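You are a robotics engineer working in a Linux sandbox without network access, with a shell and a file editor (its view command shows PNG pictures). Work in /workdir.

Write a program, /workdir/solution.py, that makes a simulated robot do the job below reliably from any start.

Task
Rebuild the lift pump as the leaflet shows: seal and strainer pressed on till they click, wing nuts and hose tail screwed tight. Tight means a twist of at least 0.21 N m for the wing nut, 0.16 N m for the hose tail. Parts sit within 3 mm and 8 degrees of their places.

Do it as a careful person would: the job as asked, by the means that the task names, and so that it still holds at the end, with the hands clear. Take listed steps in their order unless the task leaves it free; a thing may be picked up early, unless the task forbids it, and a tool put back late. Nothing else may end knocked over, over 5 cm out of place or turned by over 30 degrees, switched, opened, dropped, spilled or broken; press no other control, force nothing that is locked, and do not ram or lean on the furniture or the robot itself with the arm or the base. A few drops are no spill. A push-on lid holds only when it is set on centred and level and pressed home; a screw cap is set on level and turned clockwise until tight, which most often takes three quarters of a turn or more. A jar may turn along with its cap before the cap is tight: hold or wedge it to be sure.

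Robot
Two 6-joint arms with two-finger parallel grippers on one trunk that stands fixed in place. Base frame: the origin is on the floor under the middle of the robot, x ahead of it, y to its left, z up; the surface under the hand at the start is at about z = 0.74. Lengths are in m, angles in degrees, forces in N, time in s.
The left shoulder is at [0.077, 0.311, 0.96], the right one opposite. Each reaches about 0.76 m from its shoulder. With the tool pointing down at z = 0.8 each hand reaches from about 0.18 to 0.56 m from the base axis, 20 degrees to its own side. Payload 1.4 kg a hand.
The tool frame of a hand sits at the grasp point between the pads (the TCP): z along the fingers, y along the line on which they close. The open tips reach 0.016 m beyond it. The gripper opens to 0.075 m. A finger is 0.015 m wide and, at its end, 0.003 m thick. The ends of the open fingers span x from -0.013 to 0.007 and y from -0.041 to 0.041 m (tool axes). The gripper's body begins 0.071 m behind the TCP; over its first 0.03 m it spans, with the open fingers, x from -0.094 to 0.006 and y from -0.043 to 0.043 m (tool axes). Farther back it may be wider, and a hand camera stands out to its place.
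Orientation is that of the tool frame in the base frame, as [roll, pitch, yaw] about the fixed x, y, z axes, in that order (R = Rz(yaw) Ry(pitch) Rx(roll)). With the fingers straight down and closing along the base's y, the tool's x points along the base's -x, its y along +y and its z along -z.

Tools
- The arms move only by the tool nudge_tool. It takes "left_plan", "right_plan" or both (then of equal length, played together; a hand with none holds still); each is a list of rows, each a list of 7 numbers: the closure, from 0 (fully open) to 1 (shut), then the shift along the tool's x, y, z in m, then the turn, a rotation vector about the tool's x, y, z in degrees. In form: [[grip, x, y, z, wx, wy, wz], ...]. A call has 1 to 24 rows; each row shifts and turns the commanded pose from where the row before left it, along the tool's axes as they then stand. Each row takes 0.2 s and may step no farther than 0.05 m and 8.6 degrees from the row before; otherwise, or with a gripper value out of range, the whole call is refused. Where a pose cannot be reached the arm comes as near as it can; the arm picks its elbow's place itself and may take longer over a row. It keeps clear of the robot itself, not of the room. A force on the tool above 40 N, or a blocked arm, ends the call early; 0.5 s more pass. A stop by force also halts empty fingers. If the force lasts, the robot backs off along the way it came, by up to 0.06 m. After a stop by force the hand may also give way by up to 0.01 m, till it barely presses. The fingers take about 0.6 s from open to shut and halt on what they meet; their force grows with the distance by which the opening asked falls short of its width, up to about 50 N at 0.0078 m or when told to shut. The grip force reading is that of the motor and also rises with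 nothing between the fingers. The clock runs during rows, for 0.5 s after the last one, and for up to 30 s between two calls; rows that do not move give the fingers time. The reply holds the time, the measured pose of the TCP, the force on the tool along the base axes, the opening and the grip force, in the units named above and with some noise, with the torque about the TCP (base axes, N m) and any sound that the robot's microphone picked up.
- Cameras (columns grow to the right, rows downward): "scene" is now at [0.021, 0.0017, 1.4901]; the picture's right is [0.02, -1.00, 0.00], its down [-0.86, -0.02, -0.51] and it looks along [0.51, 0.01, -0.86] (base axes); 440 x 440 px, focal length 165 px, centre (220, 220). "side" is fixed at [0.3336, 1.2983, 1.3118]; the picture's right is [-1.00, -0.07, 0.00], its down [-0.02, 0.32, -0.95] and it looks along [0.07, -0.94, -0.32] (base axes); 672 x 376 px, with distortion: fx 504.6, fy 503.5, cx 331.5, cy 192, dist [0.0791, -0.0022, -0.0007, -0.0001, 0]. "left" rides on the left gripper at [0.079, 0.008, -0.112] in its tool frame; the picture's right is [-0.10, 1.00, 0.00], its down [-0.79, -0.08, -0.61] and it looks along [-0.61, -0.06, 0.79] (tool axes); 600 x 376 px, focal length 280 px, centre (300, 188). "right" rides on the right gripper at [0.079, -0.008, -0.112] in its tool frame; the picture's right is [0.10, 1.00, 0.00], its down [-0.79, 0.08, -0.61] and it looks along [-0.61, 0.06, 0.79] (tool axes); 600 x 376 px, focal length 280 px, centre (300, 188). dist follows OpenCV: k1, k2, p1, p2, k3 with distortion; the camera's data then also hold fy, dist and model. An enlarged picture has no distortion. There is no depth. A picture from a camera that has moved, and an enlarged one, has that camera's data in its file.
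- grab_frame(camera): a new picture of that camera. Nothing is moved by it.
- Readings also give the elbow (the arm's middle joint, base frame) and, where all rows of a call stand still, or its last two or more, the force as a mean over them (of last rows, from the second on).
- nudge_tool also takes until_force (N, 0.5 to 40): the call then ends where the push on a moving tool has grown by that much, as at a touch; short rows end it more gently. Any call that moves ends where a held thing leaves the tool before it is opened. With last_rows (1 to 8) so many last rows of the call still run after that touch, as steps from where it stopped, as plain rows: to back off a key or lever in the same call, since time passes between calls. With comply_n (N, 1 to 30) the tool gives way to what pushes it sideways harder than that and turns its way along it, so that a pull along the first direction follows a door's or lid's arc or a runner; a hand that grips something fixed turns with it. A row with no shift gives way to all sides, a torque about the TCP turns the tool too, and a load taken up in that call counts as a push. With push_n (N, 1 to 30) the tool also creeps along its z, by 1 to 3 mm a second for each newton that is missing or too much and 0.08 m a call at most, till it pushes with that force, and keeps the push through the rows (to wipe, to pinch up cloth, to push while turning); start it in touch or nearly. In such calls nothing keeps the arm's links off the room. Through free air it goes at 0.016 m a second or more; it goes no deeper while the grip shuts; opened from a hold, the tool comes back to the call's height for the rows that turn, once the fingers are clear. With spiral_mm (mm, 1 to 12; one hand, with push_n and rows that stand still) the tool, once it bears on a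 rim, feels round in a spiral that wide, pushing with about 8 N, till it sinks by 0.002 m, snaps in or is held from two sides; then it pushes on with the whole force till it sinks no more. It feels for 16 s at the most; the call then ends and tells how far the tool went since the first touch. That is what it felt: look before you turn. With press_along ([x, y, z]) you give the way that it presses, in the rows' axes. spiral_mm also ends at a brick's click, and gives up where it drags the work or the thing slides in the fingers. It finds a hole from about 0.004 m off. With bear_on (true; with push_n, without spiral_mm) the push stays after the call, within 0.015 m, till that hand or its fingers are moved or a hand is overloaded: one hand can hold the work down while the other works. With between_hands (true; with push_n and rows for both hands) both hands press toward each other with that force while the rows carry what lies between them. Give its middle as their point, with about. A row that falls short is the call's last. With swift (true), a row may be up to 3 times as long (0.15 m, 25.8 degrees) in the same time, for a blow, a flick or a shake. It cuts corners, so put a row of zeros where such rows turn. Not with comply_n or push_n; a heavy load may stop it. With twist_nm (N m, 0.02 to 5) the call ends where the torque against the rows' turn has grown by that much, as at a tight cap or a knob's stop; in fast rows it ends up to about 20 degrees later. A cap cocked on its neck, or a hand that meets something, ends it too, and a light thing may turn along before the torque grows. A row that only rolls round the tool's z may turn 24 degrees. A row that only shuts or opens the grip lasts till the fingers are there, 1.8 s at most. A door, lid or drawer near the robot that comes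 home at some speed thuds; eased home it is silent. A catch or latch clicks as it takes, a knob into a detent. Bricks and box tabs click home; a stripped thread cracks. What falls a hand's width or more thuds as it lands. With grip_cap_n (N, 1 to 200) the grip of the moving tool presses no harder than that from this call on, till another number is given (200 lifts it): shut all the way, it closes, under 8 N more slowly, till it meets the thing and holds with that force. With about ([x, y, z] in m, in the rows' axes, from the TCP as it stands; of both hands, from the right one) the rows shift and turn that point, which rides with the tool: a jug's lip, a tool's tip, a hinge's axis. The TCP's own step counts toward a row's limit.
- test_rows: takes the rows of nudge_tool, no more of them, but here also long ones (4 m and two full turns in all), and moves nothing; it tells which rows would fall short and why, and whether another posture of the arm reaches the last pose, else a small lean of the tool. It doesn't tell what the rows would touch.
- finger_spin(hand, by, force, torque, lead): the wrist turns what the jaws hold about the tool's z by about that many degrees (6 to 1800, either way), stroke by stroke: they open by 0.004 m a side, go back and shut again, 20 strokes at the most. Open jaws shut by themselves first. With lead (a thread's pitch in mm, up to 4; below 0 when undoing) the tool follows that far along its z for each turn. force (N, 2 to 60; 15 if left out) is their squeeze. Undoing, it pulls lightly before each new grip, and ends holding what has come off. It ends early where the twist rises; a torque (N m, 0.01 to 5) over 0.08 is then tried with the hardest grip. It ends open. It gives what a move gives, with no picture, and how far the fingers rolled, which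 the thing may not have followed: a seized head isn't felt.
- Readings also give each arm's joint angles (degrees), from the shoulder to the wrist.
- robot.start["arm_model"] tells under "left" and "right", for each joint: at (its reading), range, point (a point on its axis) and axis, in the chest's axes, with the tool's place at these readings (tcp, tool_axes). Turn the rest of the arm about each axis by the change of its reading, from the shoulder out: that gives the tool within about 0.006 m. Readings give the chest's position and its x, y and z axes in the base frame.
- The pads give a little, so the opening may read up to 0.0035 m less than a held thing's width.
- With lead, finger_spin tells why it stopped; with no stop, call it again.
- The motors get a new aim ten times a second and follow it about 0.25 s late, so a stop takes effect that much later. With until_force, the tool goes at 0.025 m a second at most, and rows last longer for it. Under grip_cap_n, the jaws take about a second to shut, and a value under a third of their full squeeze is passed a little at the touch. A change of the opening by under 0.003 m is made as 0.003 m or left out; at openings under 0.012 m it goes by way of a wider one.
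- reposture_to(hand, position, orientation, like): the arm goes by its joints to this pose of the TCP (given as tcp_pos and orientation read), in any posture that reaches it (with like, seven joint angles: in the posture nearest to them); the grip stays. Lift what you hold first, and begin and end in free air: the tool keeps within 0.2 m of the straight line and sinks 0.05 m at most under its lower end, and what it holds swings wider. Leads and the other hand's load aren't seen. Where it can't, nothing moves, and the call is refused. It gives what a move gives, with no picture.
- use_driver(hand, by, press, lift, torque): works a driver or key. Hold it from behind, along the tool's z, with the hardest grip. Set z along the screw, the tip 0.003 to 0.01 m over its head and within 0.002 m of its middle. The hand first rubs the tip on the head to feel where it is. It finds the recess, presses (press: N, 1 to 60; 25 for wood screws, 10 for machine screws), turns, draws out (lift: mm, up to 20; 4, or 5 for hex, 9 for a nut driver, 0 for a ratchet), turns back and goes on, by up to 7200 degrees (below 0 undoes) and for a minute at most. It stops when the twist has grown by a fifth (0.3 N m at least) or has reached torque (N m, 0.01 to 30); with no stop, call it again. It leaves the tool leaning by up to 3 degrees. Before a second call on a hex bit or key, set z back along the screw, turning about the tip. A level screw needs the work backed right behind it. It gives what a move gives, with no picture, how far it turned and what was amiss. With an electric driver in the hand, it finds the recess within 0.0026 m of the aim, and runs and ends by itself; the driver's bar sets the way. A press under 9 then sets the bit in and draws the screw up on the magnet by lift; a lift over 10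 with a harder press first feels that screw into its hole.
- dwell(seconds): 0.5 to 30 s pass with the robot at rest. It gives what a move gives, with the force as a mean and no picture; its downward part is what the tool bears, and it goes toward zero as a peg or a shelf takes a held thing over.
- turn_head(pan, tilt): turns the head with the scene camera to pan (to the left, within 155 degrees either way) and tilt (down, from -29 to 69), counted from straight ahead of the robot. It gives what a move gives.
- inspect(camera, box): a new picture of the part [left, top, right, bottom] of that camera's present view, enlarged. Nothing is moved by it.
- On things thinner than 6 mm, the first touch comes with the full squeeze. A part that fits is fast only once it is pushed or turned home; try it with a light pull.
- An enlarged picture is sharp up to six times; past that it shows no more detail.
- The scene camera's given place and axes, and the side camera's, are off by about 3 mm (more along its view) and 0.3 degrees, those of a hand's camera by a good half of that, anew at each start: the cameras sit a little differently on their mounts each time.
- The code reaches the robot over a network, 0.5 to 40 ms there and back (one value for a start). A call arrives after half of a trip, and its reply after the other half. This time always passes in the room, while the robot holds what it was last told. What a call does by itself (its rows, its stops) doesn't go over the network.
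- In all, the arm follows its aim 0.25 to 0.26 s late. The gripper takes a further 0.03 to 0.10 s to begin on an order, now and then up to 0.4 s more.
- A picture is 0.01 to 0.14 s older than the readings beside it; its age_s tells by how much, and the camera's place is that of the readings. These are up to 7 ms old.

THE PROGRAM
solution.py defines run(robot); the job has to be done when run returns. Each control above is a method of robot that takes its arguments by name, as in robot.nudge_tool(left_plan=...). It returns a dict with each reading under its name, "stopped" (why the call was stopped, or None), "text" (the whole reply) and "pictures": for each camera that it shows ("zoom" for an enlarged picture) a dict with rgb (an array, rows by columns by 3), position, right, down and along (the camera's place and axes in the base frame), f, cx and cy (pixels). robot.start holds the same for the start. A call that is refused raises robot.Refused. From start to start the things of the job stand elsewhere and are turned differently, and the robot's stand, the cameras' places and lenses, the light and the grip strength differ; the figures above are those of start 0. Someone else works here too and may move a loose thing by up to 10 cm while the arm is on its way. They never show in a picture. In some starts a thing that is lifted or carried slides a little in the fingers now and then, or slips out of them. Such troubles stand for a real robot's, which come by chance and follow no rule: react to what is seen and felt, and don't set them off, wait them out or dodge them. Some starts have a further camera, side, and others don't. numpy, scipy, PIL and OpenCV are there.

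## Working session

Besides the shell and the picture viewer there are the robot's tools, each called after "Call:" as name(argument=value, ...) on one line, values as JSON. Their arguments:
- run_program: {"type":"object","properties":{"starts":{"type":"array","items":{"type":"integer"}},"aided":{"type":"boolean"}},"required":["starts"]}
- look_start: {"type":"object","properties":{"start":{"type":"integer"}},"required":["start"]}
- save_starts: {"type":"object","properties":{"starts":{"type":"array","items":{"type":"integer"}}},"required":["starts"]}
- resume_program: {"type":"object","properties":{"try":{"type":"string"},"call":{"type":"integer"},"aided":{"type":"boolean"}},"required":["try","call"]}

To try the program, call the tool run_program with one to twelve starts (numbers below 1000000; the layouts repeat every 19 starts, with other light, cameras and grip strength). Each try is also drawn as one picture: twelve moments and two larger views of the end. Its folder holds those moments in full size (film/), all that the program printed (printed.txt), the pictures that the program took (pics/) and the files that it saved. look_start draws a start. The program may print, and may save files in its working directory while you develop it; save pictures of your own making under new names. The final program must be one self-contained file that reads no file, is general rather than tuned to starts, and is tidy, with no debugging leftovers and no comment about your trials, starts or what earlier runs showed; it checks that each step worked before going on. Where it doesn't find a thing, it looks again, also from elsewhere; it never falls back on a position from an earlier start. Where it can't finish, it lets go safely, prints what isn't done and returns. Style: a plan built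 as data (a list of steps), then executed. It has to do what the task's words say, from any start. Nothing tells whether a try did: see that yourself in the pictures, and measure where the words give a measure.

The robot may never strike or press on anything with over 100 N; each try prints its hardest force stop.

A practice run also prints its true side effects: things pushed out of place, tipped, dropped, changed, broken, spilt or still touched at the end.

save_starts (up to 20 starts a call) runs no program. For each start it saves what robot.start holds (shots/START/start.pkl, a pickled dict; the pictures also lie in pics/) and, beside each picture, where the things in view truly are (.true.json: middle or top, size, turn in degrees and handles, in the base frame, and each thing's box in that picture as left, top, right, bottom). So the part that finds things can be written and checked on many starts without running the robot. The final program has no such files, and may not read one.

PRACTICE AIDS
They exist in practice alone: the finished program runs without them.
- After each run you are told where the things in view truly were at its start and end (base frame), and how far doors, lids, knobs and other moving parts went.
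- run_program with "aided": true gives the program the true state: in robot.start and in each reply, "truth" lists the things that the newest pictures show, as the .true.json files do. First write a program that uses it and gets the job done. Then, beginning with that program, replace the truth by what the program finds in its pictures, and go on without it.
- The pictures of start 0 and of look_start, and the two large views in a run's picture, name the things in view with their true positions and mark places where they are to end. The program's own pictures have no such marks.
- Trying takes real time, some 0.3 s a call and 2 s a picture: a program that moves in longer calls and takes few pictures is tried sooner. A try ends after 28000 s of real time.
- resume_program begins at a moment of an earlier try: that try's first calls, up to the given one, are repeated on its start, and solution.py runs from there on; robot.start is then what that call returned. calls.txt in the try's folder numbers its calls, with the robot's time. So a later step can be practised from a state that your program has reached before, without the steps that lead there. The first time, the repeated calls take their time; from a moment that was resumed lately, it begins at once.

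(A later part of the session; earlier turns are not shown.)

Call:
run_program(starts=[95,97,99,100,102,104,105,106,110,111,112,113])

```text
start 95: the program ran to its end; ended at 1599 s after 1196 calls; force stops 0; side effects: none; picture: runs/044_start95/film.png
truly, at the start (base frame, m): pump impeller middle [0.42, 0.2, 0.769], turned -90.0 degrees; pump gasket middle [0.53, 0.184, 0.764], turned -90.0 degrees; pump cover middle [0.346, -0.003, 0.761], turned 7.0 degrees; valve poppet middle [0.463, 0.265, 0.773], turned -56.0 degrees; shaft seal middle [0.42, 0.135, 0.765], turned -90.0 degrees; wing nut middle [0.576, -0.045, 0.761], turned -156.0 degrees; wing nut middle [0.373, -0.25, 0.761], turned 33.0 degrees; inlet strainer middle [0.566, -0.254, 0.765], turned 16.0 degrees; hose tail middle [0.355, 0.33, 0.758], turned 46.0 degrees; pump motor middle [0.495, 0.03, 0.797], turned -90.0 degrees; lift pump kit board middle [0.495, 0.02, 0.753], turned -90.0 degrees; orange t-shirt middle [0.634, -0.422, 0.777], its own corners (two of the hem, then the upper outer ends) [[0.562, -0.421, 0.741], [0.633, -0.408, 0.742], [0.686, -0.511, 0.741], [0.585, -0.348, 0.742]], the middle of its top edge [0.723, -0.433, 0.745], 18% lying open
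truly, at the end (base frame, m): pump impeller middle [0.494, 0.02, 0.826], turned -93.0 degrees; pump gasket middle [0.494, 0.009, 0.822], turned -90.0 degrees; pump cover middle [0.503, 0.026, 0.836], turned 30.0 degrees; valve poppet middle [0.494, 0.082, 0.833], turned -76.0 degrees; shaft seal middle [0.495, 0.02, 0.814], turned -99.0 degrees; wing nut middle [0.533, 0.042, 0.84], turned 150.0 degrees; wing nut middle [0.456, 0.042, 0.84], turned -62.0 degrees; wing nut middle [0.495, -0.024, 0.841], turned -138.0 degrees; inlet strainer middle [0.494, 0.02, 0.849], turned 43.0 degrees; hose tail middle [0.495, 0.082, 0.848], turned 112.0 degrees; orange t-shirt middle [0.634, -0.422, 0.777], its own corners (two of the hem, then the upper outer ends) [[0.562, -0.421, 0.741], [0.633, -0.408, 0.742], [0.686, -0.511, 0.741], [0.585, -0.348, 0.742]], the middle of its top edge [0.723, -0.433, 0.745], 18% lying open; pump motor middle [0.495, 0.03, 0.797], turned -90.0 degrees
Trouble: stopped in row 3 (right hand): the held thing left the tool; the commanded pose is now the measured one
Trouble: stopped in row 4 (right hand): the held thing left the tool; the commanded pose is now the measured one
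The pump is rebuilt.

start 97: the program ran to its end; ended at 1326 s after 938 calls; force stops 0; side effects: none; picture: runs/044_start97/film.png
truly, at the start (base frame, m): pump impeller middle [0.42, 0.15, 0.769], turned -90.0 degrees; pump gasket middle [0.53, 0.134, 0.764], turned -90.0 degrees; pump cover middle [0.367, -0.227, 0.766], turned 114.0 degrees; valve poppet middle [0.519, 0.246, 0.773], turned -74.0 degrees; shaft seal middle [0.42, 0.085, 0.765], turned -90.0 degrees; wing nut middle [0.325, 0.088, 0.747], turned -122.0 degrees; wing nut middle [0.442, -0.339, 0.747], turned 68.0 degrees; wing nut middle [0.32, -0.054, 0.747], turned 82.0 degrees; inlet strainer middle [0.46, -0.215, 0.765], turned 76.0 degrees; hose tail middle [0.421, 0.287, 0.758], turned -1.0 degrees; pump motor middle [0.495, -0.02, 0.797], turned -90.0 degrees; lift pump kit board middle [0.495, -0.03, 0.753], turned -90.0 degrees; orange t-shirt middle [0.634, -0.472, 0.777], its own corners (two of the hem, then the upper outer ends) [[0.562, -0.471, 0.741], [0.633, -0.458, 0.742], [0.686, -0.561, 0.741], [0.585, -0.398, 0.742]], the middle of its top edge [0.723, -0.483, 0.745], 18% lying open
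truly, at the end (base frame, m): pump impeller middle [0.495, -0.03, 0.826], turned -94.0 degrees; pump gasket middle [0.494, -0.041, 0.822], turned -91.0 degrees; pump cover middle [0.486, -0.025, 0.836], turned 150.0 degrees; valve poppet middle [0.496, 0.032, 0.833], turned -98.0 degrees; shaft seal middle [0.495, -0.03, 0.814], turned -109.0 degrees; wing nut middle [0.495, -0.074, 0.84], turned -169.0 degrees; wing nut middle [0.457, -0.008, 0.84], turned 95.0 degrees; wing nut middle [0.533, -0.008, 0.84], turned 69.0 degrees; inlet strainer middle [0.495, -0.03, 0.849], turned 125.0 degrees; hose tail middle [0.495, 0.032, 0.848], turned 29.0 degrees; orange t-shirt middle [0.634, -0.472, 0.777], its own corners (two of the hem, then the upper outer ends) [[0.562, -0.471, 0.741], [0.633, -0.458, 0.742], [0.686, -0.561, 0.741], [0.585, -0.398, 0.742]], the middle of its top edge [0.723, -0.483, 0.745], 18% lying open; pump motor middle [0.495, -0.02, 0.797], turned -90.0 degrees
Trouble: the fingers missed the wing nut
Trouble: the arm fell short
Trouble: the arm fell short
Trouble: stopped in row 2 (right hand): the held thing left the tool; the commanded pose is now the measured one
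Trouble: the strainer is not where it was
The pump is rebuilt.

start 99: the program ran to its end; ended at 1558 s after 1041 calls; force stops 0; side effects: none; picture: runs/044_start99/film.png
truly, at the start (base frame, m): pump impeller middle [0.37, 0.2, 0.769], turned -90.0 degrees; pump gasket middle [0.48, 0.184, 0.764], turned -90.0 degrees; pump cover middle [0.312, 0.016, 0.764], turned -28.0 degrees; valve poppet middle [0.42, 0.254, 0.773], turned -34.0 degrees; shaft seal middle [0.37, 0.135, 0.765], turned -90.0 degrees; wing nut middle [0.292, -0.219, 0.747], turned 30.0 degrees; wing nut middle [0.391, -0.287, 0.747], turned -81.0 degrees; wing nut middle [0.561, -0.239, 0.761], turned 6.0 degrees; inlet strainer middle [0.292, -0.089, 0.751], turned 120.0 degrees; hose tail middle [0.615, 0.292, 0.753], turned 81.0 degrees; pump motor middle [0.445, 0.03, 0.797], turned -90.0 degrees; lift pump kit board middle [0.445, 0.02, 0.753], turned -90.0 degrees; lift pump leaflet middle [0.694, 0.029, 0.873], turned -87.0 degrees
truly, at the end (base frame, m): pump impeller middle [0.445, 0.02, 0.826], turned -93.0 degrees; pump gasket middle [0.444, 0.009, 0.822], turned -90.0 degrees; pump cover middle [0.454, 0.026, 0.836], turned 30.0 degrees; valve poppet middle [0.446, 0.082, 0.833], turned -51.0 degrees; shaft seal middle [0.445, 0.02, 0.814], turned -93.0 degrees; wing nut middle [0.407, 0.042, 0.84], turned 3.0 degrees; wing nut middle [0.483, 0.042, 0.84], turned -70.0 degrees; wing nut middle [0.445, -0.024, 0.84], turned 92.0 degrees; inlet strainer middle [0.444, 0.02, 0.849], turned 139.0 degrees; hose tail middle [0.445, 0.082, 0.848], turned -88.0 degrees; orange t-shirt middle [0.584, -0.422, 0.777], its own corners (two of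 the hem, then the upper outer ends) [[0.512, -0.421, 0.741], [0.583, -0.408, 0.742], [0.636, -0.511, 0.741], [0.535, -0.348, 0.742]], the middle of its top edge [0.673, -0.433, 0.745], 18% lying open; pump motor middle [0.445, 0.03, 0.797], turned -90.0 degrees; lift pump kit board middle [0.445, 0.02, 0.753], turned -90.0 degrees
Trouble: stopped in row 4 (right hand): the held thing left the tool; the commanded pose is now the measured one
Trouble: stopped in row 6 (right hand): the held thing left the tool; the commanded pose is now the measured one
Trouble: stopped in row 16 (right hand): the held thing left the tool; the commanded pose is now the measured one
Trouble: stopped in row 4 (right hand): the held thing left the tool; the commanded pose is now the measured one
Trouble: stopped in row 4 (left hand): the held thing left the tool; the commanded pose is now the measured one
The pump is rebuilt.

start 100: the program ran to its end; ended at 1540 s after 1021 calls; force stops 0; side effects: none; picture: runs/044_start100/film.png
truly, at the start (base frame, m): pump impeller middle [0.32, 0.2, 0.769], turned -90.0 degrees; pump gasket middle [0.43, 0.184, 0.764], turned -90.0 degrees; pump cover middle [0.332, -0.224, 0.766], turned -43.0 degrees; valve poppet middle [0.244, 0.236, 0.759], turned -81.0 degrees; shaft seal middle [0.32, 0.135, 0.765], turned -90.0 degrees; wing nut middle [0.242, -0.118, 0.747], turned -136.0 degrees; wing nut middle [0.5, -0.057, 0.761], turned 166.0 degrees; wing nut middle [0.28, -0.071, 0.761], turned -131.0 degrees; inlet strainer middle [0.489, 0.061, 0.765], turned -13.0 degrees; hose tail middle [0.512, 0.251, 0.772], turned 131.0 degrees; pump motor middle [0.395, 0.03, 0.797], turned -90.0 degrees; lift pump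 kit board middle [0.395, 0.02, 0.753], turned -90.0 degrees; lift pump leaflet middle [0.662, -0.006, 0.873], turned -94.0 degrees; orange t-shirt middle [0.534, -0.422, 0.777], its own corners (two of the hem, then the upper outer ends) [[0.462, -0.421, 0.741], [0.533, -0.408, 0.742], [0.586, -0.511, 0.741], [0.485, -0.348, 0.742]], the middle of its top edge [0.623, -0.433, 0.745], 18% lying open
truly, at the end (base frame, m): pump impeller middle [0.395, 0.02, 0.826], turned -92.0 degrees; pump gasket middle [0.395, 0.009, 0.822], turned -91.0 degrees; pump cover middle [0.405, 0.026, 0.836], turned 29.0 degrees; valve poppet middle [0.396, 0.082, 0.833], turned -75.0 degrees; shaft seal middle [0.395, 0.02, 0.814], turned -96.0 degrees; wing nut middle [0.433, 0.042, 0.84], turned 9.0 degrees; wing nut middle [0.357, 0.042, 0.84], turned -140.0 degrees; wing nut middle [0.395, -0.024, 0.84], turned 45.0 degrees; inlet strainer middle [0.395, 0.02, 0.849], turned -45.0 degrees; hose tail middle [0.395, 0.082, 0.848], turned -146.0 degrees; orange t-shirt middle [0.534, -0.422, 0.777], its own corners (two of the hem, then the upper outer ends) [[0.462, -0.421, 0.741], [0.533, -0.408, 0.742], [0.586, -0.511, 0.741], [0.485, -0.348, 0.742]], the middle of its top edge [0.623, -0.433, 0.745], 18% lying open; pump motor middle [0.395, 0.03, 0.797], turned -90.0 degrees; lift pump kit board middle [0.395, 0.02, 0.753], turned -90.0 degrees
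Trouble: stopped in row 3 (right hand): the held thing left the tool; the commanded pose is now the measured one
Trouble: the place of the wing nut stays in doubt
Trouble: stopped in row 1 (left hand): the held thing left the tool; the commanded pose is now the measured one
Trouble: stopped in row 2 (left hand): the held thing left the tool; the commanded pose is now the measured one
The pump is rebuilt.

start 102: the program ran to its end; ended at 1188 s after 794 calls; force stops 0; side effects: none; picture: runs/044_start102/film.png
truly, at the start (base frame, m): pump impeller middle [0.27, 0.2, 0.769], turned -90.0 degrees; pump gasket middle [0.38, 0.184, 0.764], turned -90.0 degrees; pump cover middle [0.201, 0.006, 0.761], turned -167.0 degrees; valve poppet middle [0.254, 0.362, 0.759], turned -21.0 degrees; shaft seal middle [0.27, 0.135, 0.765], turned -90.0 degrees; wing nut middle [0.201, -0.167, 0.747], turned 136.0 degrees; wing nut middle [0.438, 0.072, 0.761], turned 49.0 degrees; wing nut middle [0.227, -0.087, 0.761], turned -23.0 degrees; inlet strainer middle [0.313, -0.086, 0.765], turned -179.0 degrees; hose tail middle [0.491, 0.267, 0.763], turned 156.0 degrees; pump motor middle [0.345, 0.03, 0.797], turned -90.0 degrees; lift pump kit board middle [0.345, 0.02, 0.753], turned -90.0 degrees; lift pump leaflet middle [0.633, -0.025, 0.873], turned -84.0 degrees
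truly, at the end (base frame, m): pump impeller middle [0.344, 0.02, 0.826], turned -91.0 degrees; pump gasket middle [0.344, 0.01, 0.822], turned -90.0 degrees; pump cover middle [0.335, 0.026, 0.836], turned 150.0 degrees; valve poppet middle [0.345, 0.082, 0.833], turned -73.0 degrees; shaft seal middle [0.345, 0.02, 0.814], turned -97.0 degrees; wing nut middle [0.383, 0.042, 0.84], turned -48.0 degrees; wing nut middle [0.307, 0.042, 0.84], turned 47.0 degrees; wing nut middle [0.345, -0.024, 0.84], turned 118.0 degrees; inlet strainer middle [0.345, 0.021, 0.849], turned 172.0 degrees; hose tail middle [0.345, 0.082, 0.848], turned -135.0 degrees; orange t-shirt middle [0.484, -0.422, 0.777], its own corners (two of the hem, then the upper outer ends) [[0.412, -0.421, 0.741], [0.483, -0.408, 0.742], [0.536, -0.511, 0.741], [0.435, -0.348, 0.742]], the middle of its top edge [0.573, -0.433, 0.745], 18% lying open; pump motor middle [0.345, 0.03, 0.797], turned -90.0 degrees; lift pump kit board middle [0.345, 0.02, 0.753], turned -90.0 degrees
Trouble: stopped in row 5 (left hand): the held thing left the tool; the commanded pose is now the measured one
The pump is rebuilt.

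start 104: the program ran to its end; ended at 1310 s after 950 calls; force stops 2, the hardest at 40 N; side effects: none; picture: runs/044_start104/film.png
truly, at the start (base frame, m): pump impeller middle [0.42, 0.2, 0.769], turned -90.0 degrees; pump gasket middle [0.53, 0.184, 0.764], turned -90.0 degrees; pump cover middle [0.507, -0.162, 0.766], turned -40.0 degrees; valve poppet middle [0.632, 0.304, 0.759], turned 95.0 degrees; shaft seal middle [0.42, 0.135, 0.765], turned -90.0 degrees; wing nut middle [0.348, -0.201, 0.747], turned 9.0 degrees; wing nut middle [0.386, -0.094, 0.761], turned -94.0 degrees; wing nut middle [0.346, -0.28, 0.747], turned 70.0 degrees; inlet strainer middle [0.459, -0.295, 0.751], turned -129.0 degrees; hose tail middle [0.575, 0.257, 0.772], turned 103.0 degrees; pump motor middle [0.495, 0.03, 0.797], turned -90.0 degrees; lift pump kit board middle [0.495, 0.02, 0.753], turned -90.0 degrees; orange t-shirt middle [0.634, -0.422, 0.777], its own corners (two of the hem, then the upper outer ends) [[0.562, -0.421, 0.741], [0.633, -0.408, 0.742], [0.686, -0.511, 0.741], [0.585, -0.348, 0.742]], the middle of its top edge [0.723, -0.433, 0.745], 18% lying open
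truly, at the end (base frame, m): pump impeller middle [0.494, 0.02, 0.826], turned -93.0 degrees; pump gasket middle [0.494, 0.009, 0.822], turned -91.0 degrees; pump cover middle [0.504, 0.026, 0.836], turned 30.0 degrees; valve poppet middle [0.494, 0.082, 0.833], turned 70.0 degrees; shaft seal middle [0.495, 0.02, 0.814], turned -89.0 degrees; wing nut middle [0.457, 0.042, 0.84], turned 132.0 degrees; wing nut middle [0.495, -0.024, 0.84], turned 70.0 degrees; wing nut middle [0.533, 0.042, 0.84], turned 177.0 degrees; inlet strainer middle [0.494, 0.02, 0.849], turned -150.0 degrees; hose tail middle [0.495, 0.082, 0.848], turned 159.0 degrees; orange t-shirt middle [0.634, -0.422, 0.777], its own corners (two of the hem, then the upper outer ends) [[0.562, -0.421, 0.741], [0.633, -0.408, 0.742], [0.686, -0.511, 0.741], [0.585, -0.348, 0.742]], the middle of its top edge [0.723, -0.433, 0.745], 18% lying open; pump motor middle [0.495, 0.03, 0.797], turned -90.0 degrees
Trouble: stopped in row 2 (right hand): the held thing left the tool; the commanded pose is now the measured one
Trouble: stopped in row 1 (left hand): the force on the tool passed its limit at 40 N (the readings are from after the stop); the commanded pose is now the measured one
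Trouble: stopped in row 1 (left hand): the force on the tool passed its limit at 40 N (the readings are from after the stop); the commanded pose is now the measured one
The pump is rebuilt.

start 105: the program ran to its end; ended at 1246 s after 869 calls; force stops 0; side effects: none; picture: runs/044_start105/film.png
truly, at the start (base frame, m): pump impeller middle [0.37, 0.15, 0.769], turned -90.0 degrees; pump gasket middle [0.48, 0.134, 0.764], turned -90.0 degrees; pump cover middle [0.314, -0.025, 0.766], turned -176.0 degrees; valve poppet middle [0.457, 0.323, 0.759], turned -57.0 degrees; shaft seal middle [0.37, 0.085, 0.765], turned -90.0 degrees; wing nut middle [0.335, -0.214, 0.761], turned -13.0 degrees; wing nut middle [0.294, -0.12, 0.747], turned 86.0 degrees; wing nut middle [0.303, -0.259, 0.747], turned -19.0 degrees; inlet strainer middle [0.407, -0.342, 0.751], turned 22.0 degrees; hose tail middle [0.373, 0.307, 0.758], turned 123.0 degrees; pump motor middle [0.445, -0.02, 0.797], turned -90.0 degrees; lift pump kit board middle [0.445, -0.03, 0.753], turned -90.0 degrees
truly, at the end (base frame, m): pump impeller middle [0.445, -0.03, 0.826], turned -93.0 degrees; pump gasket middle [0.445, -0.041, 0.822], turned -90.0 degrees; pump cover middle [0.435, -0.024, 0.836], turned 150.0 degrees; valve poppet middle [0.445, 0.032, 0.833], turned -101.0 degrees; shaft seal middle [0.445, -0.03, 0.814], turned -116.0 degrees; wing nut middle [0.407, -0.008, 0.84], turned -156.0 degrees; wing nut middle [0.483, -0.008, 0.84], turned 157.0 degrees; wing nut middle [0.445, -0.074, 0.84], turned -157.0 degrees; inlet strainer middle [0.445, -0.029, 0.849], turned 132.0 degrees; hose tail middle [0.445, 0.032, 0.848], turned 173.0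 degrees; orange t-shirt middle [0.584, -0.472, 0.777], its own corners (two of the hem, then the upper outer ends) [[0.512, -0.471, 0.741], [0.583, -0.458, 0.742], [0.636, -0.561, 0.741], [0.535, -0.398, 0.742]], the middle of its top edge [0.673, -0.483, 0.745], 18% lying open; pump motor middle [0.445, -0.02, 0.797], turned -90.0 degrees
Trouble: the poppet is not home
The pump is rebuilt.

start 106: the program ran to its end; ended at 1276 s after 916 calls; force stops 1, the hardest at 40 N; side effects: none; picture: runs/044_start106/film.png
truly, at the start (base frame, m): pump impeller middle [0.37, 0.2, 0.769], turned -90.0 degrees; pump gasket middle [0.48, 0.184, 0.764], turned -90.0 degrees; pump cover middle [0.295, -0.2, 0.761], turned -174.0 degrees; valve poppet middle [0.553, 0.34, 0.747], turned -7.0 degrees; shaft seal middle [0.37, 0.135, 0.765], turned -90.0 degrees; wing nut middle [0.428, -0.106, 0.761], turned -109.0 degrees; wing nut middle [0.472, -0.266, 0.761], turned -38.0 degrees; wing nut middle [0.323, -0.05, 0.761], turned 23.0 degrees; inlet strainer middle [0.557, -0.058, 0.765], turned 73.0 degrees; hose tail middle [0.339, 0.279, 0.772], turned -145.0 degrees; pump motor middle [0.445, 0.03, 0.797], turned -90.0 degrees; lift pump kit board middle [0.445, 0.02, 0.753], turned -90.0 degrees; orange t-shirt middle [0.584, -0.422, 0.777], its own corners (two of the hem, then the upper outer ends) [[0.512, -0.421, 0.741], [0.583, -0.408, 0.742], [0.636, -0.511, 0.741], [0.535, -0.348, 0.742]], the middle of its top edge [0.673, -0.433, 0.745], 18% lying open
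truly, at the end (base frame, m): pump impeller middle [0.445, 0.02, 0.826], turned -93.0 degrees; pump gasket middle [0.445, 0.01, 0.822], turned -90.0 degrees; pump cover middle [0.435, 0.026, 0.836], turned 150.0 degrees; valve poppet middle [0.445, 0.082, 0.833], turned -139.0 degrees; shaft seal middle [0.445, 0.02, 0.814], turned -101.0 degrees; wing nut middle [0.407, 0.042, 0.84], turned -51.0 degrees; wing nut middle [0.445, -0.024, 0.84], turned 39.0 degrees; wing nut middle [0.483, 0.042, 0.84], turned -172.0 degrees; inlet strainer middle [0.445, 0.021, 0.849], turned 90.0 degrees; hose tail middle [0.445, 0.082, 0.848], turned -80.0 degrees; orange t-shirt middle [0.584, -0.422, 0.777], its own corners (two of the hem, then the upper outer ends) [[0.512, -0.421, 0.741], [0.583, -0.408, 0.742], [0.636, -0.511, 0.741], [0.535, -0.348, 0.742]], the middle of its top edge [0.673, -0.433, 0.745], 18% lying open; pump motor middle [0.445, 0.03, 0.797], turned -90.0 degrees; lift pump kit board middle [0.445, 0.02, 0.753], turned -90.0 degrees
Trouble: stopped in row 4 (left hand): the held thing left the tool; the commanded pose is now the measured one
Trouble: stopped in row 1 (left hand): the force on the tool passed its limit at 40 N (the readings are from after the stop); the commanded pose is now the measured one
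The pump is rebuilt.

start 110: the program ran to its end; ended at 1014 s after 772 calls; force stops 0; side effects: none; picture: runs/044_start110/film.png
truly, at the start (base frame, m): pump impeller middle [0.47, 0.2, 0.769], turned -90.0 degrees; pump gasket middle [0.58, 0.184, 0.764], turned -90.0 degrees; pump cover middle [0.392, -0.032, 0.757], turned 78.0 degrees; valve poppet middle [0.654, 0.324, 0.759], turned -160.0 degrees; shaft seal middle [0.47, 0.135, 0.765], turned -90.0 degrees; wing nut middle [0.404, -0.141, 0.747], turned -18.0 degrees; wing nut middle [0.63, -0.249, 0.761], turned -76.0 degrees; wing nut middle [0.501, -0.201, 0.761], turned -112.0 degrees; inlet strainer middle [0.361, -0.229, 0.751], turned 104.0 degrees; hose tail middle [0.618, 0.268, 0.772], turned 111.0 degrees; pump motor middle [0.545, 0.03, 0.797], turned -90.0 degrees; lift pump kit board middle [0.545, 0.02, 0.753], turned -90.0 degrees
truly, at the end (base frame, m): pump impeller middle [0.545, 0.02, 0.826], turned -93.0 degrees; pump gasket middle [0.545, 0.009, 0.822], turned -90.0 degrees; pump cover middle [0.555, 0.026, 0.836], turned 30.0 degrees; valve poppet middle [0.654, 0.324, 0.759], turned -160.0 degrees; shaft seal middle [0.545, 0.02, 0.814], turned -97.0 degrees; wing nut middle [0.545, -0.024, 0.84], turned 43.0 degrees; wing nut middle [0.709, -0.238, 0.749], turned -46.0 degrees; wing nut middle [0.583, 0.041, 0.84], turned 78.0 degrees; inlet strainer middle [0.361, -0.229, 0.751], turned 104.0 degrees; hose tail middle [0.618, 0.268, 0.772], turned 111.0 degrees; orange t-shirt middle [0.684, -0.422, 0.777], its own corners (two of the hem, then the upper outer ends) [[0.612, -0.421, 0.741], [0.683, -0.408, 0.742], [0.736, -0.511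, 0.741], [0.635, -0.348, 0.742]], the middle of its top edge [0.773, -0.433, 0.745], 18% lying open
Trouble: stopped in row 1 (right hand): the held thing left the tool; the commanded pose is now the measured one
Trouble: the wing nut cannot be got at
Trouble: the wing nut cannot be got at
Trouble: the wing nut cannot be got at
Trouble: the wing nut cannot be got at
Trouble: the wing nut cannot be got at
Trouble: the wing nut cannot be got at
Trouble: the wing nut cannot be got at
Not done: wing nut, strainer, poppet, hose tail

start 111: the program ran to its end; ended at 1563 s after 909 calls; force stops 1, the hardest at 40 N; side effects: none; picture: runs/044_start111/film.png
truly, at the start (base frame, m): pump impeller middle [0.27, 0.2, 0.769], turned -90.0 degrees; pump gasket middle [0.38, 0.184, 0.764], turned -90.0 degrees; pump cover middle [0.388, -0.243, 0.766], turned -106.0 degrees; valve poppet middle [0.304, 0.365, 0.759], turned 46.0 degrees; shaft seal middle [0.27, 0.135, 0.765], turned -90.0 degrees; wing nut middle [0.462, 0.117, 0.761], turned 9.0 degrees; wing nut middle [0.234, -0.062, 0.761], turned -76.0 degrees; wing nut middle [0.169, 0.032, 0.747], turned 100.0 degrees; inlet strainer middle [0.511, -0.03, 0.751], turned -139.0 degrees; hose tail middle [0.462, 0.331, 0.758], turned 40.0 degrees; pump motor middle [0.345, 0.03, 0.797], turned -90.0 degrees; lift pump kit board middle [0.345, 0.02, 0.753], turned -90.0 degrees; lift pump leaflet middle [0.629, -0.004, 0.873], turned -95.0 degrees; orange t-shirt middle [0.484, -0.422, 0.777], its own corners (two of the hem, then the upper outer ends) [[0.412, -0.421, 0.741], [0.483, -0.408, 0.742], [0.536, -0.511, 0.741], [0.435, -0.348, 0.742]], the middle of its top edge [0.573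, -0.433, 0.745], 18% lying open
truly, at the end (base frame, m): pump impeller middle [0.345, 0.02, 0.826], turned -93.0 degrees; pump gasket middle [0.345, 0.009, 0.822], turned -91.0 degrees; pump cover middle [0.346, 0.009, 0.836], turned -90.0 degrees; valve poppet middle [0.304, 0.365, 0.759], turned 46.0 degrees; shaft seal middle [0.345, 0.02, 0.814], turned -96.0 degrees; wing nut middle [0.482, 0.108, 0.751], turned -8.0 degrees; wing nut middle [0.345, -0.024, 0.841], turned -150.0 degrees; wing nut middle [0.383, 0.042, 0.84], turned -137.0 degrees; inlet strainer middle [0.511, -0.03, 0.751], turned -139.0 degrees; hose tail middle [0.462, 0.331, 0.758], turned 40.0 degrees; orange t-shirt middle [0.484, -0.422, 0.777], its own corners (two of the hem, then the upper outer ends) [[0.412, -0.421, 0.741], [0.483, -0.408, 0.742], [0.536, -0.511, 0.741], [0.435, -0.348, 0.742]], the middle of its top edge [0.573, -0.433, 0.745], 18% lying open; pump motor middle [0.345, 0.03, 0.797], turned -90.0 degrees; lift pump kit board middle [0.345, 0.02, 0.753], turned -90.0 degrees
Trouble: stopped in row 4 (left hand): the held thing left the tool; the commanded pose is now the measured one
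Trouble: stopped in row 2 (right hand): the force on the tool passed its limit at 40 N (the readings are from after the stop); the commanded pose is now the measured one
Trouble: stopped in row 3 (right hand): the held thing left the tool; the commanded pose is now the measured one
Trouble: stopped in row 3 (right hand): the held thing left the tool; the commanded pose is now the measured one
Trouble: stopped in row 4 (left hand): the held thing left the tool; the commanded pose is now the measured one
Trouble: the arm fell short
Trouble: stopped in row 2 (left hand): the held thing left the tool; the commanded pose is now the measured one
Trouble: the arm fell short
Trouble: it found no way there; nothing moved
Trouble: the arm fell short
Trouble: the fingers missed the wing nut
Trouble: the wing nut cannot be got at
Trouble: the wing nut cannot be got at
Trouble: the wing nut cannot be got at
Trouble: the arm fell short
Not done: wing nut, strainer, poppet, hose tail

start 112: the program ran to its end; ended at 1261 s after 853 calls; force stops 0; side effects: none; picture: runs/044_start112/film.png
truly, at the start (base frame, m): pump impeller middle [0.32, 0.2, 0.769], turned -90.0 degrees; pump gasket middle [0.43, 0.184, 0.764], turned -90.0 degrees; pump cover middle [0.221, -0.244, 0.757], turned -147.0 degrees; valve poppet middle [0.441, 0.258, 0.773], turned -173.0 degrees; shaft seal middle [0.32, 0.135, 0.765], turned -90.0 degrees; wing nut middle [0.255, 0.07, 0.747], turned 94.0 degrees; wing nut middle [0.444, -0.066, 0.761], turned -30.0 degrees; wing nut middle [0.364, -0.297, 0.747], turned 0.0 degrees; inlet strainer middle [0.37, -0.099, 0.765], turned 98.0 degrees; hose tail middle [0.359, 0.355, 0.752], turned -100.0 degrees; pump motor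 middle [0.395, 0.03, 0.797], turned -90.0 degrees; lift pump kit board middle [0.395, 0.02, 0.753], turned -90.0 degrees; orange t-shirt middle [0.534, -0.422, 0.777], its own corners (two of the hem, then the upper outer ends) [[0.462, -0.421, 0.741], [0.533, -0.408, 0.742], [0.586, -0.511, 0.741], [0.485, -0.348, 0.742]], the middle of its top edge [0.623, -0.433, 0.745], 18% lying open; lift pump leaflet middle [0.671, -0.027, 0.873], turned -80.0 degrees
truly, at the end (base frame, m): pump impeller middle [0.394, 0.02, 0.826], turned -92.0 degrees; pump gasket middle [0.395, 0.009, 0.822], turned -90.0 degrees; pump cover middle [0.404, 0.026, 0.836], turned 30.0 degrees; valve poppet middle [0.395, 0.082, 0.833], turned 166.0 degrees; shaft seal middle [0.395, 0.02, 0.814], turned -91.0 degrees; wing nut middle [0.356, 0.042, 0.841], turned -159.0 degrees; wing nut middle [0.394, -0.024, 0.841], turned 95.0 degrees; wing nut middle [0.433, 0.042, 0.84], turned -9.0 degrees; inlet strainer middle [0.394, 0.02, 0.849], turned 126.0 degrees; hose tail middle [0.395, 0.082, 0.848], turned 110.0 degrees; orange t-shirt middle [0.534, -0.422, 0.777], its own corners (two of the hem, then the upper outer ends) [[0.462, -0.421, 0.741], [0.533, -0.408, 0.742], [0.586, -0.511, 0.741], [0.485, -0.348, 0.742]], the middle of its top edge [0.623, -0.433, 0.745], 18% lying open; pump motor middle [0.395, 0.03, 0.797], turned -90.0 degrees; lift pump kit board middle [0.395, 0.02, 0.753], turned -90.0 degrees
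Trouble: the fingers missed the wing nut
Trouble: the wing nut is not where it was
The pump is rebuilt.

start 113: the program ran to its end; ended at 1251 s after 881 calls; force stops 0; side effects: none; picture: runs/044_start113/film.png
truly, at the start (base frame, m): pump impeller middle [0.32, 0.15, 0.769], turned -90.0 degrees; pump gasket middle [0.43, 0.134, 0.764], turned -90.0 degrees; pump cover middle [0.414, -0.236, 0.766], turned -16.0 degrees; valve poppet middle [0.516, 0.253, 0.773], turned 147.0 degrees; shaft seal middle [0.32, 0.085, 0.765], turned -90.0 degrees; wing nut middle [0.242, -0.194, 0.747], turned 171.0 degrees; wing nut middle [0.297, 0.01, 0.761], turned 27.0 degrees; wing nut middle [0.248, -0.129, 0.747], turned -167.0 degrees; inlet strainer middle [0.308, -0.353, 0.751], turned 41.0 degrees; hose tail middle [0.331, 0.244, 0.772], turned -14.0 degrees; pump motor middle [0.395, -0.02, 0.797], turned -90.0 degrees; lift pump kit board middle [0.395, -0.03, 0.753], turned -90.0 degrees; orange t-shirt middle [0.534, -0.472, 0.777], its own corners (two of the hem, then the upper outer ends) [[0.462, -0.471, 0.741], [0.533, -0.458, 0.742], [0.586, -0.561, 0.741], [0.485, -0.398, 0.742]], the middle of its top edge [0.623, -0.483, 0.745], 18% lying open; lift pump leaflet middle [0.662, -0.093, 0.873], turned -91.0 degrees
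truly, at the end (base frame, m): pump impeller middle [0.394, -0.03, 0.826], turned -92.0 degrees; pump gasket middle [0.395, -0.041, 0.822], turned -90.0 degrees; pump cover middle [0.404, -0.024, 0.836], turned 30.0 degrees; valve poppet middle [0.394, 0.033, 0.833], turned 126.0 degrees; shaft seal middle [0.395, -0.03, 0.814], turned -109.0 degrees; wing nut middle [0.433, -0.008, 0.84], turned -176.0 degrees; wing nut middle [0.357, -0.008, 0.84], turned 40.0 degrees; wing nut middle [0.395, -0.074, 0.84], turned -84.0 degrees; inlet strainer middle [0.395, -0.029, 0.849], turned 112.0 degrees; hose tail middle [0.395, 0.032, 0.848], turned -28.0 degrees; orange t-shirt middle [0.534, -0.472, 0.777], its own corners (two of the hem, then the upper outer ends) [[0.462, -0.471, 0.741], [0.533, -0.458, 0.742], [0.586, -0.561, 0.741], [0.485, -0.398, 0.742]], the middle of its top edge [0.623, -0.483, 0.745], 18% lying open; pump motor middle [0.395, -0.02, 0.797], turned -90.0 degrees; lift pump kit board middle [0.395, -0.03, 0.753], turned -90.0 degrees
Trouble: stopped in row 5 (left hand): the held thing left the tool; the commanded pose is now the measured one
Trouble: the poppet is not home
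The pump is rebuilt.
```

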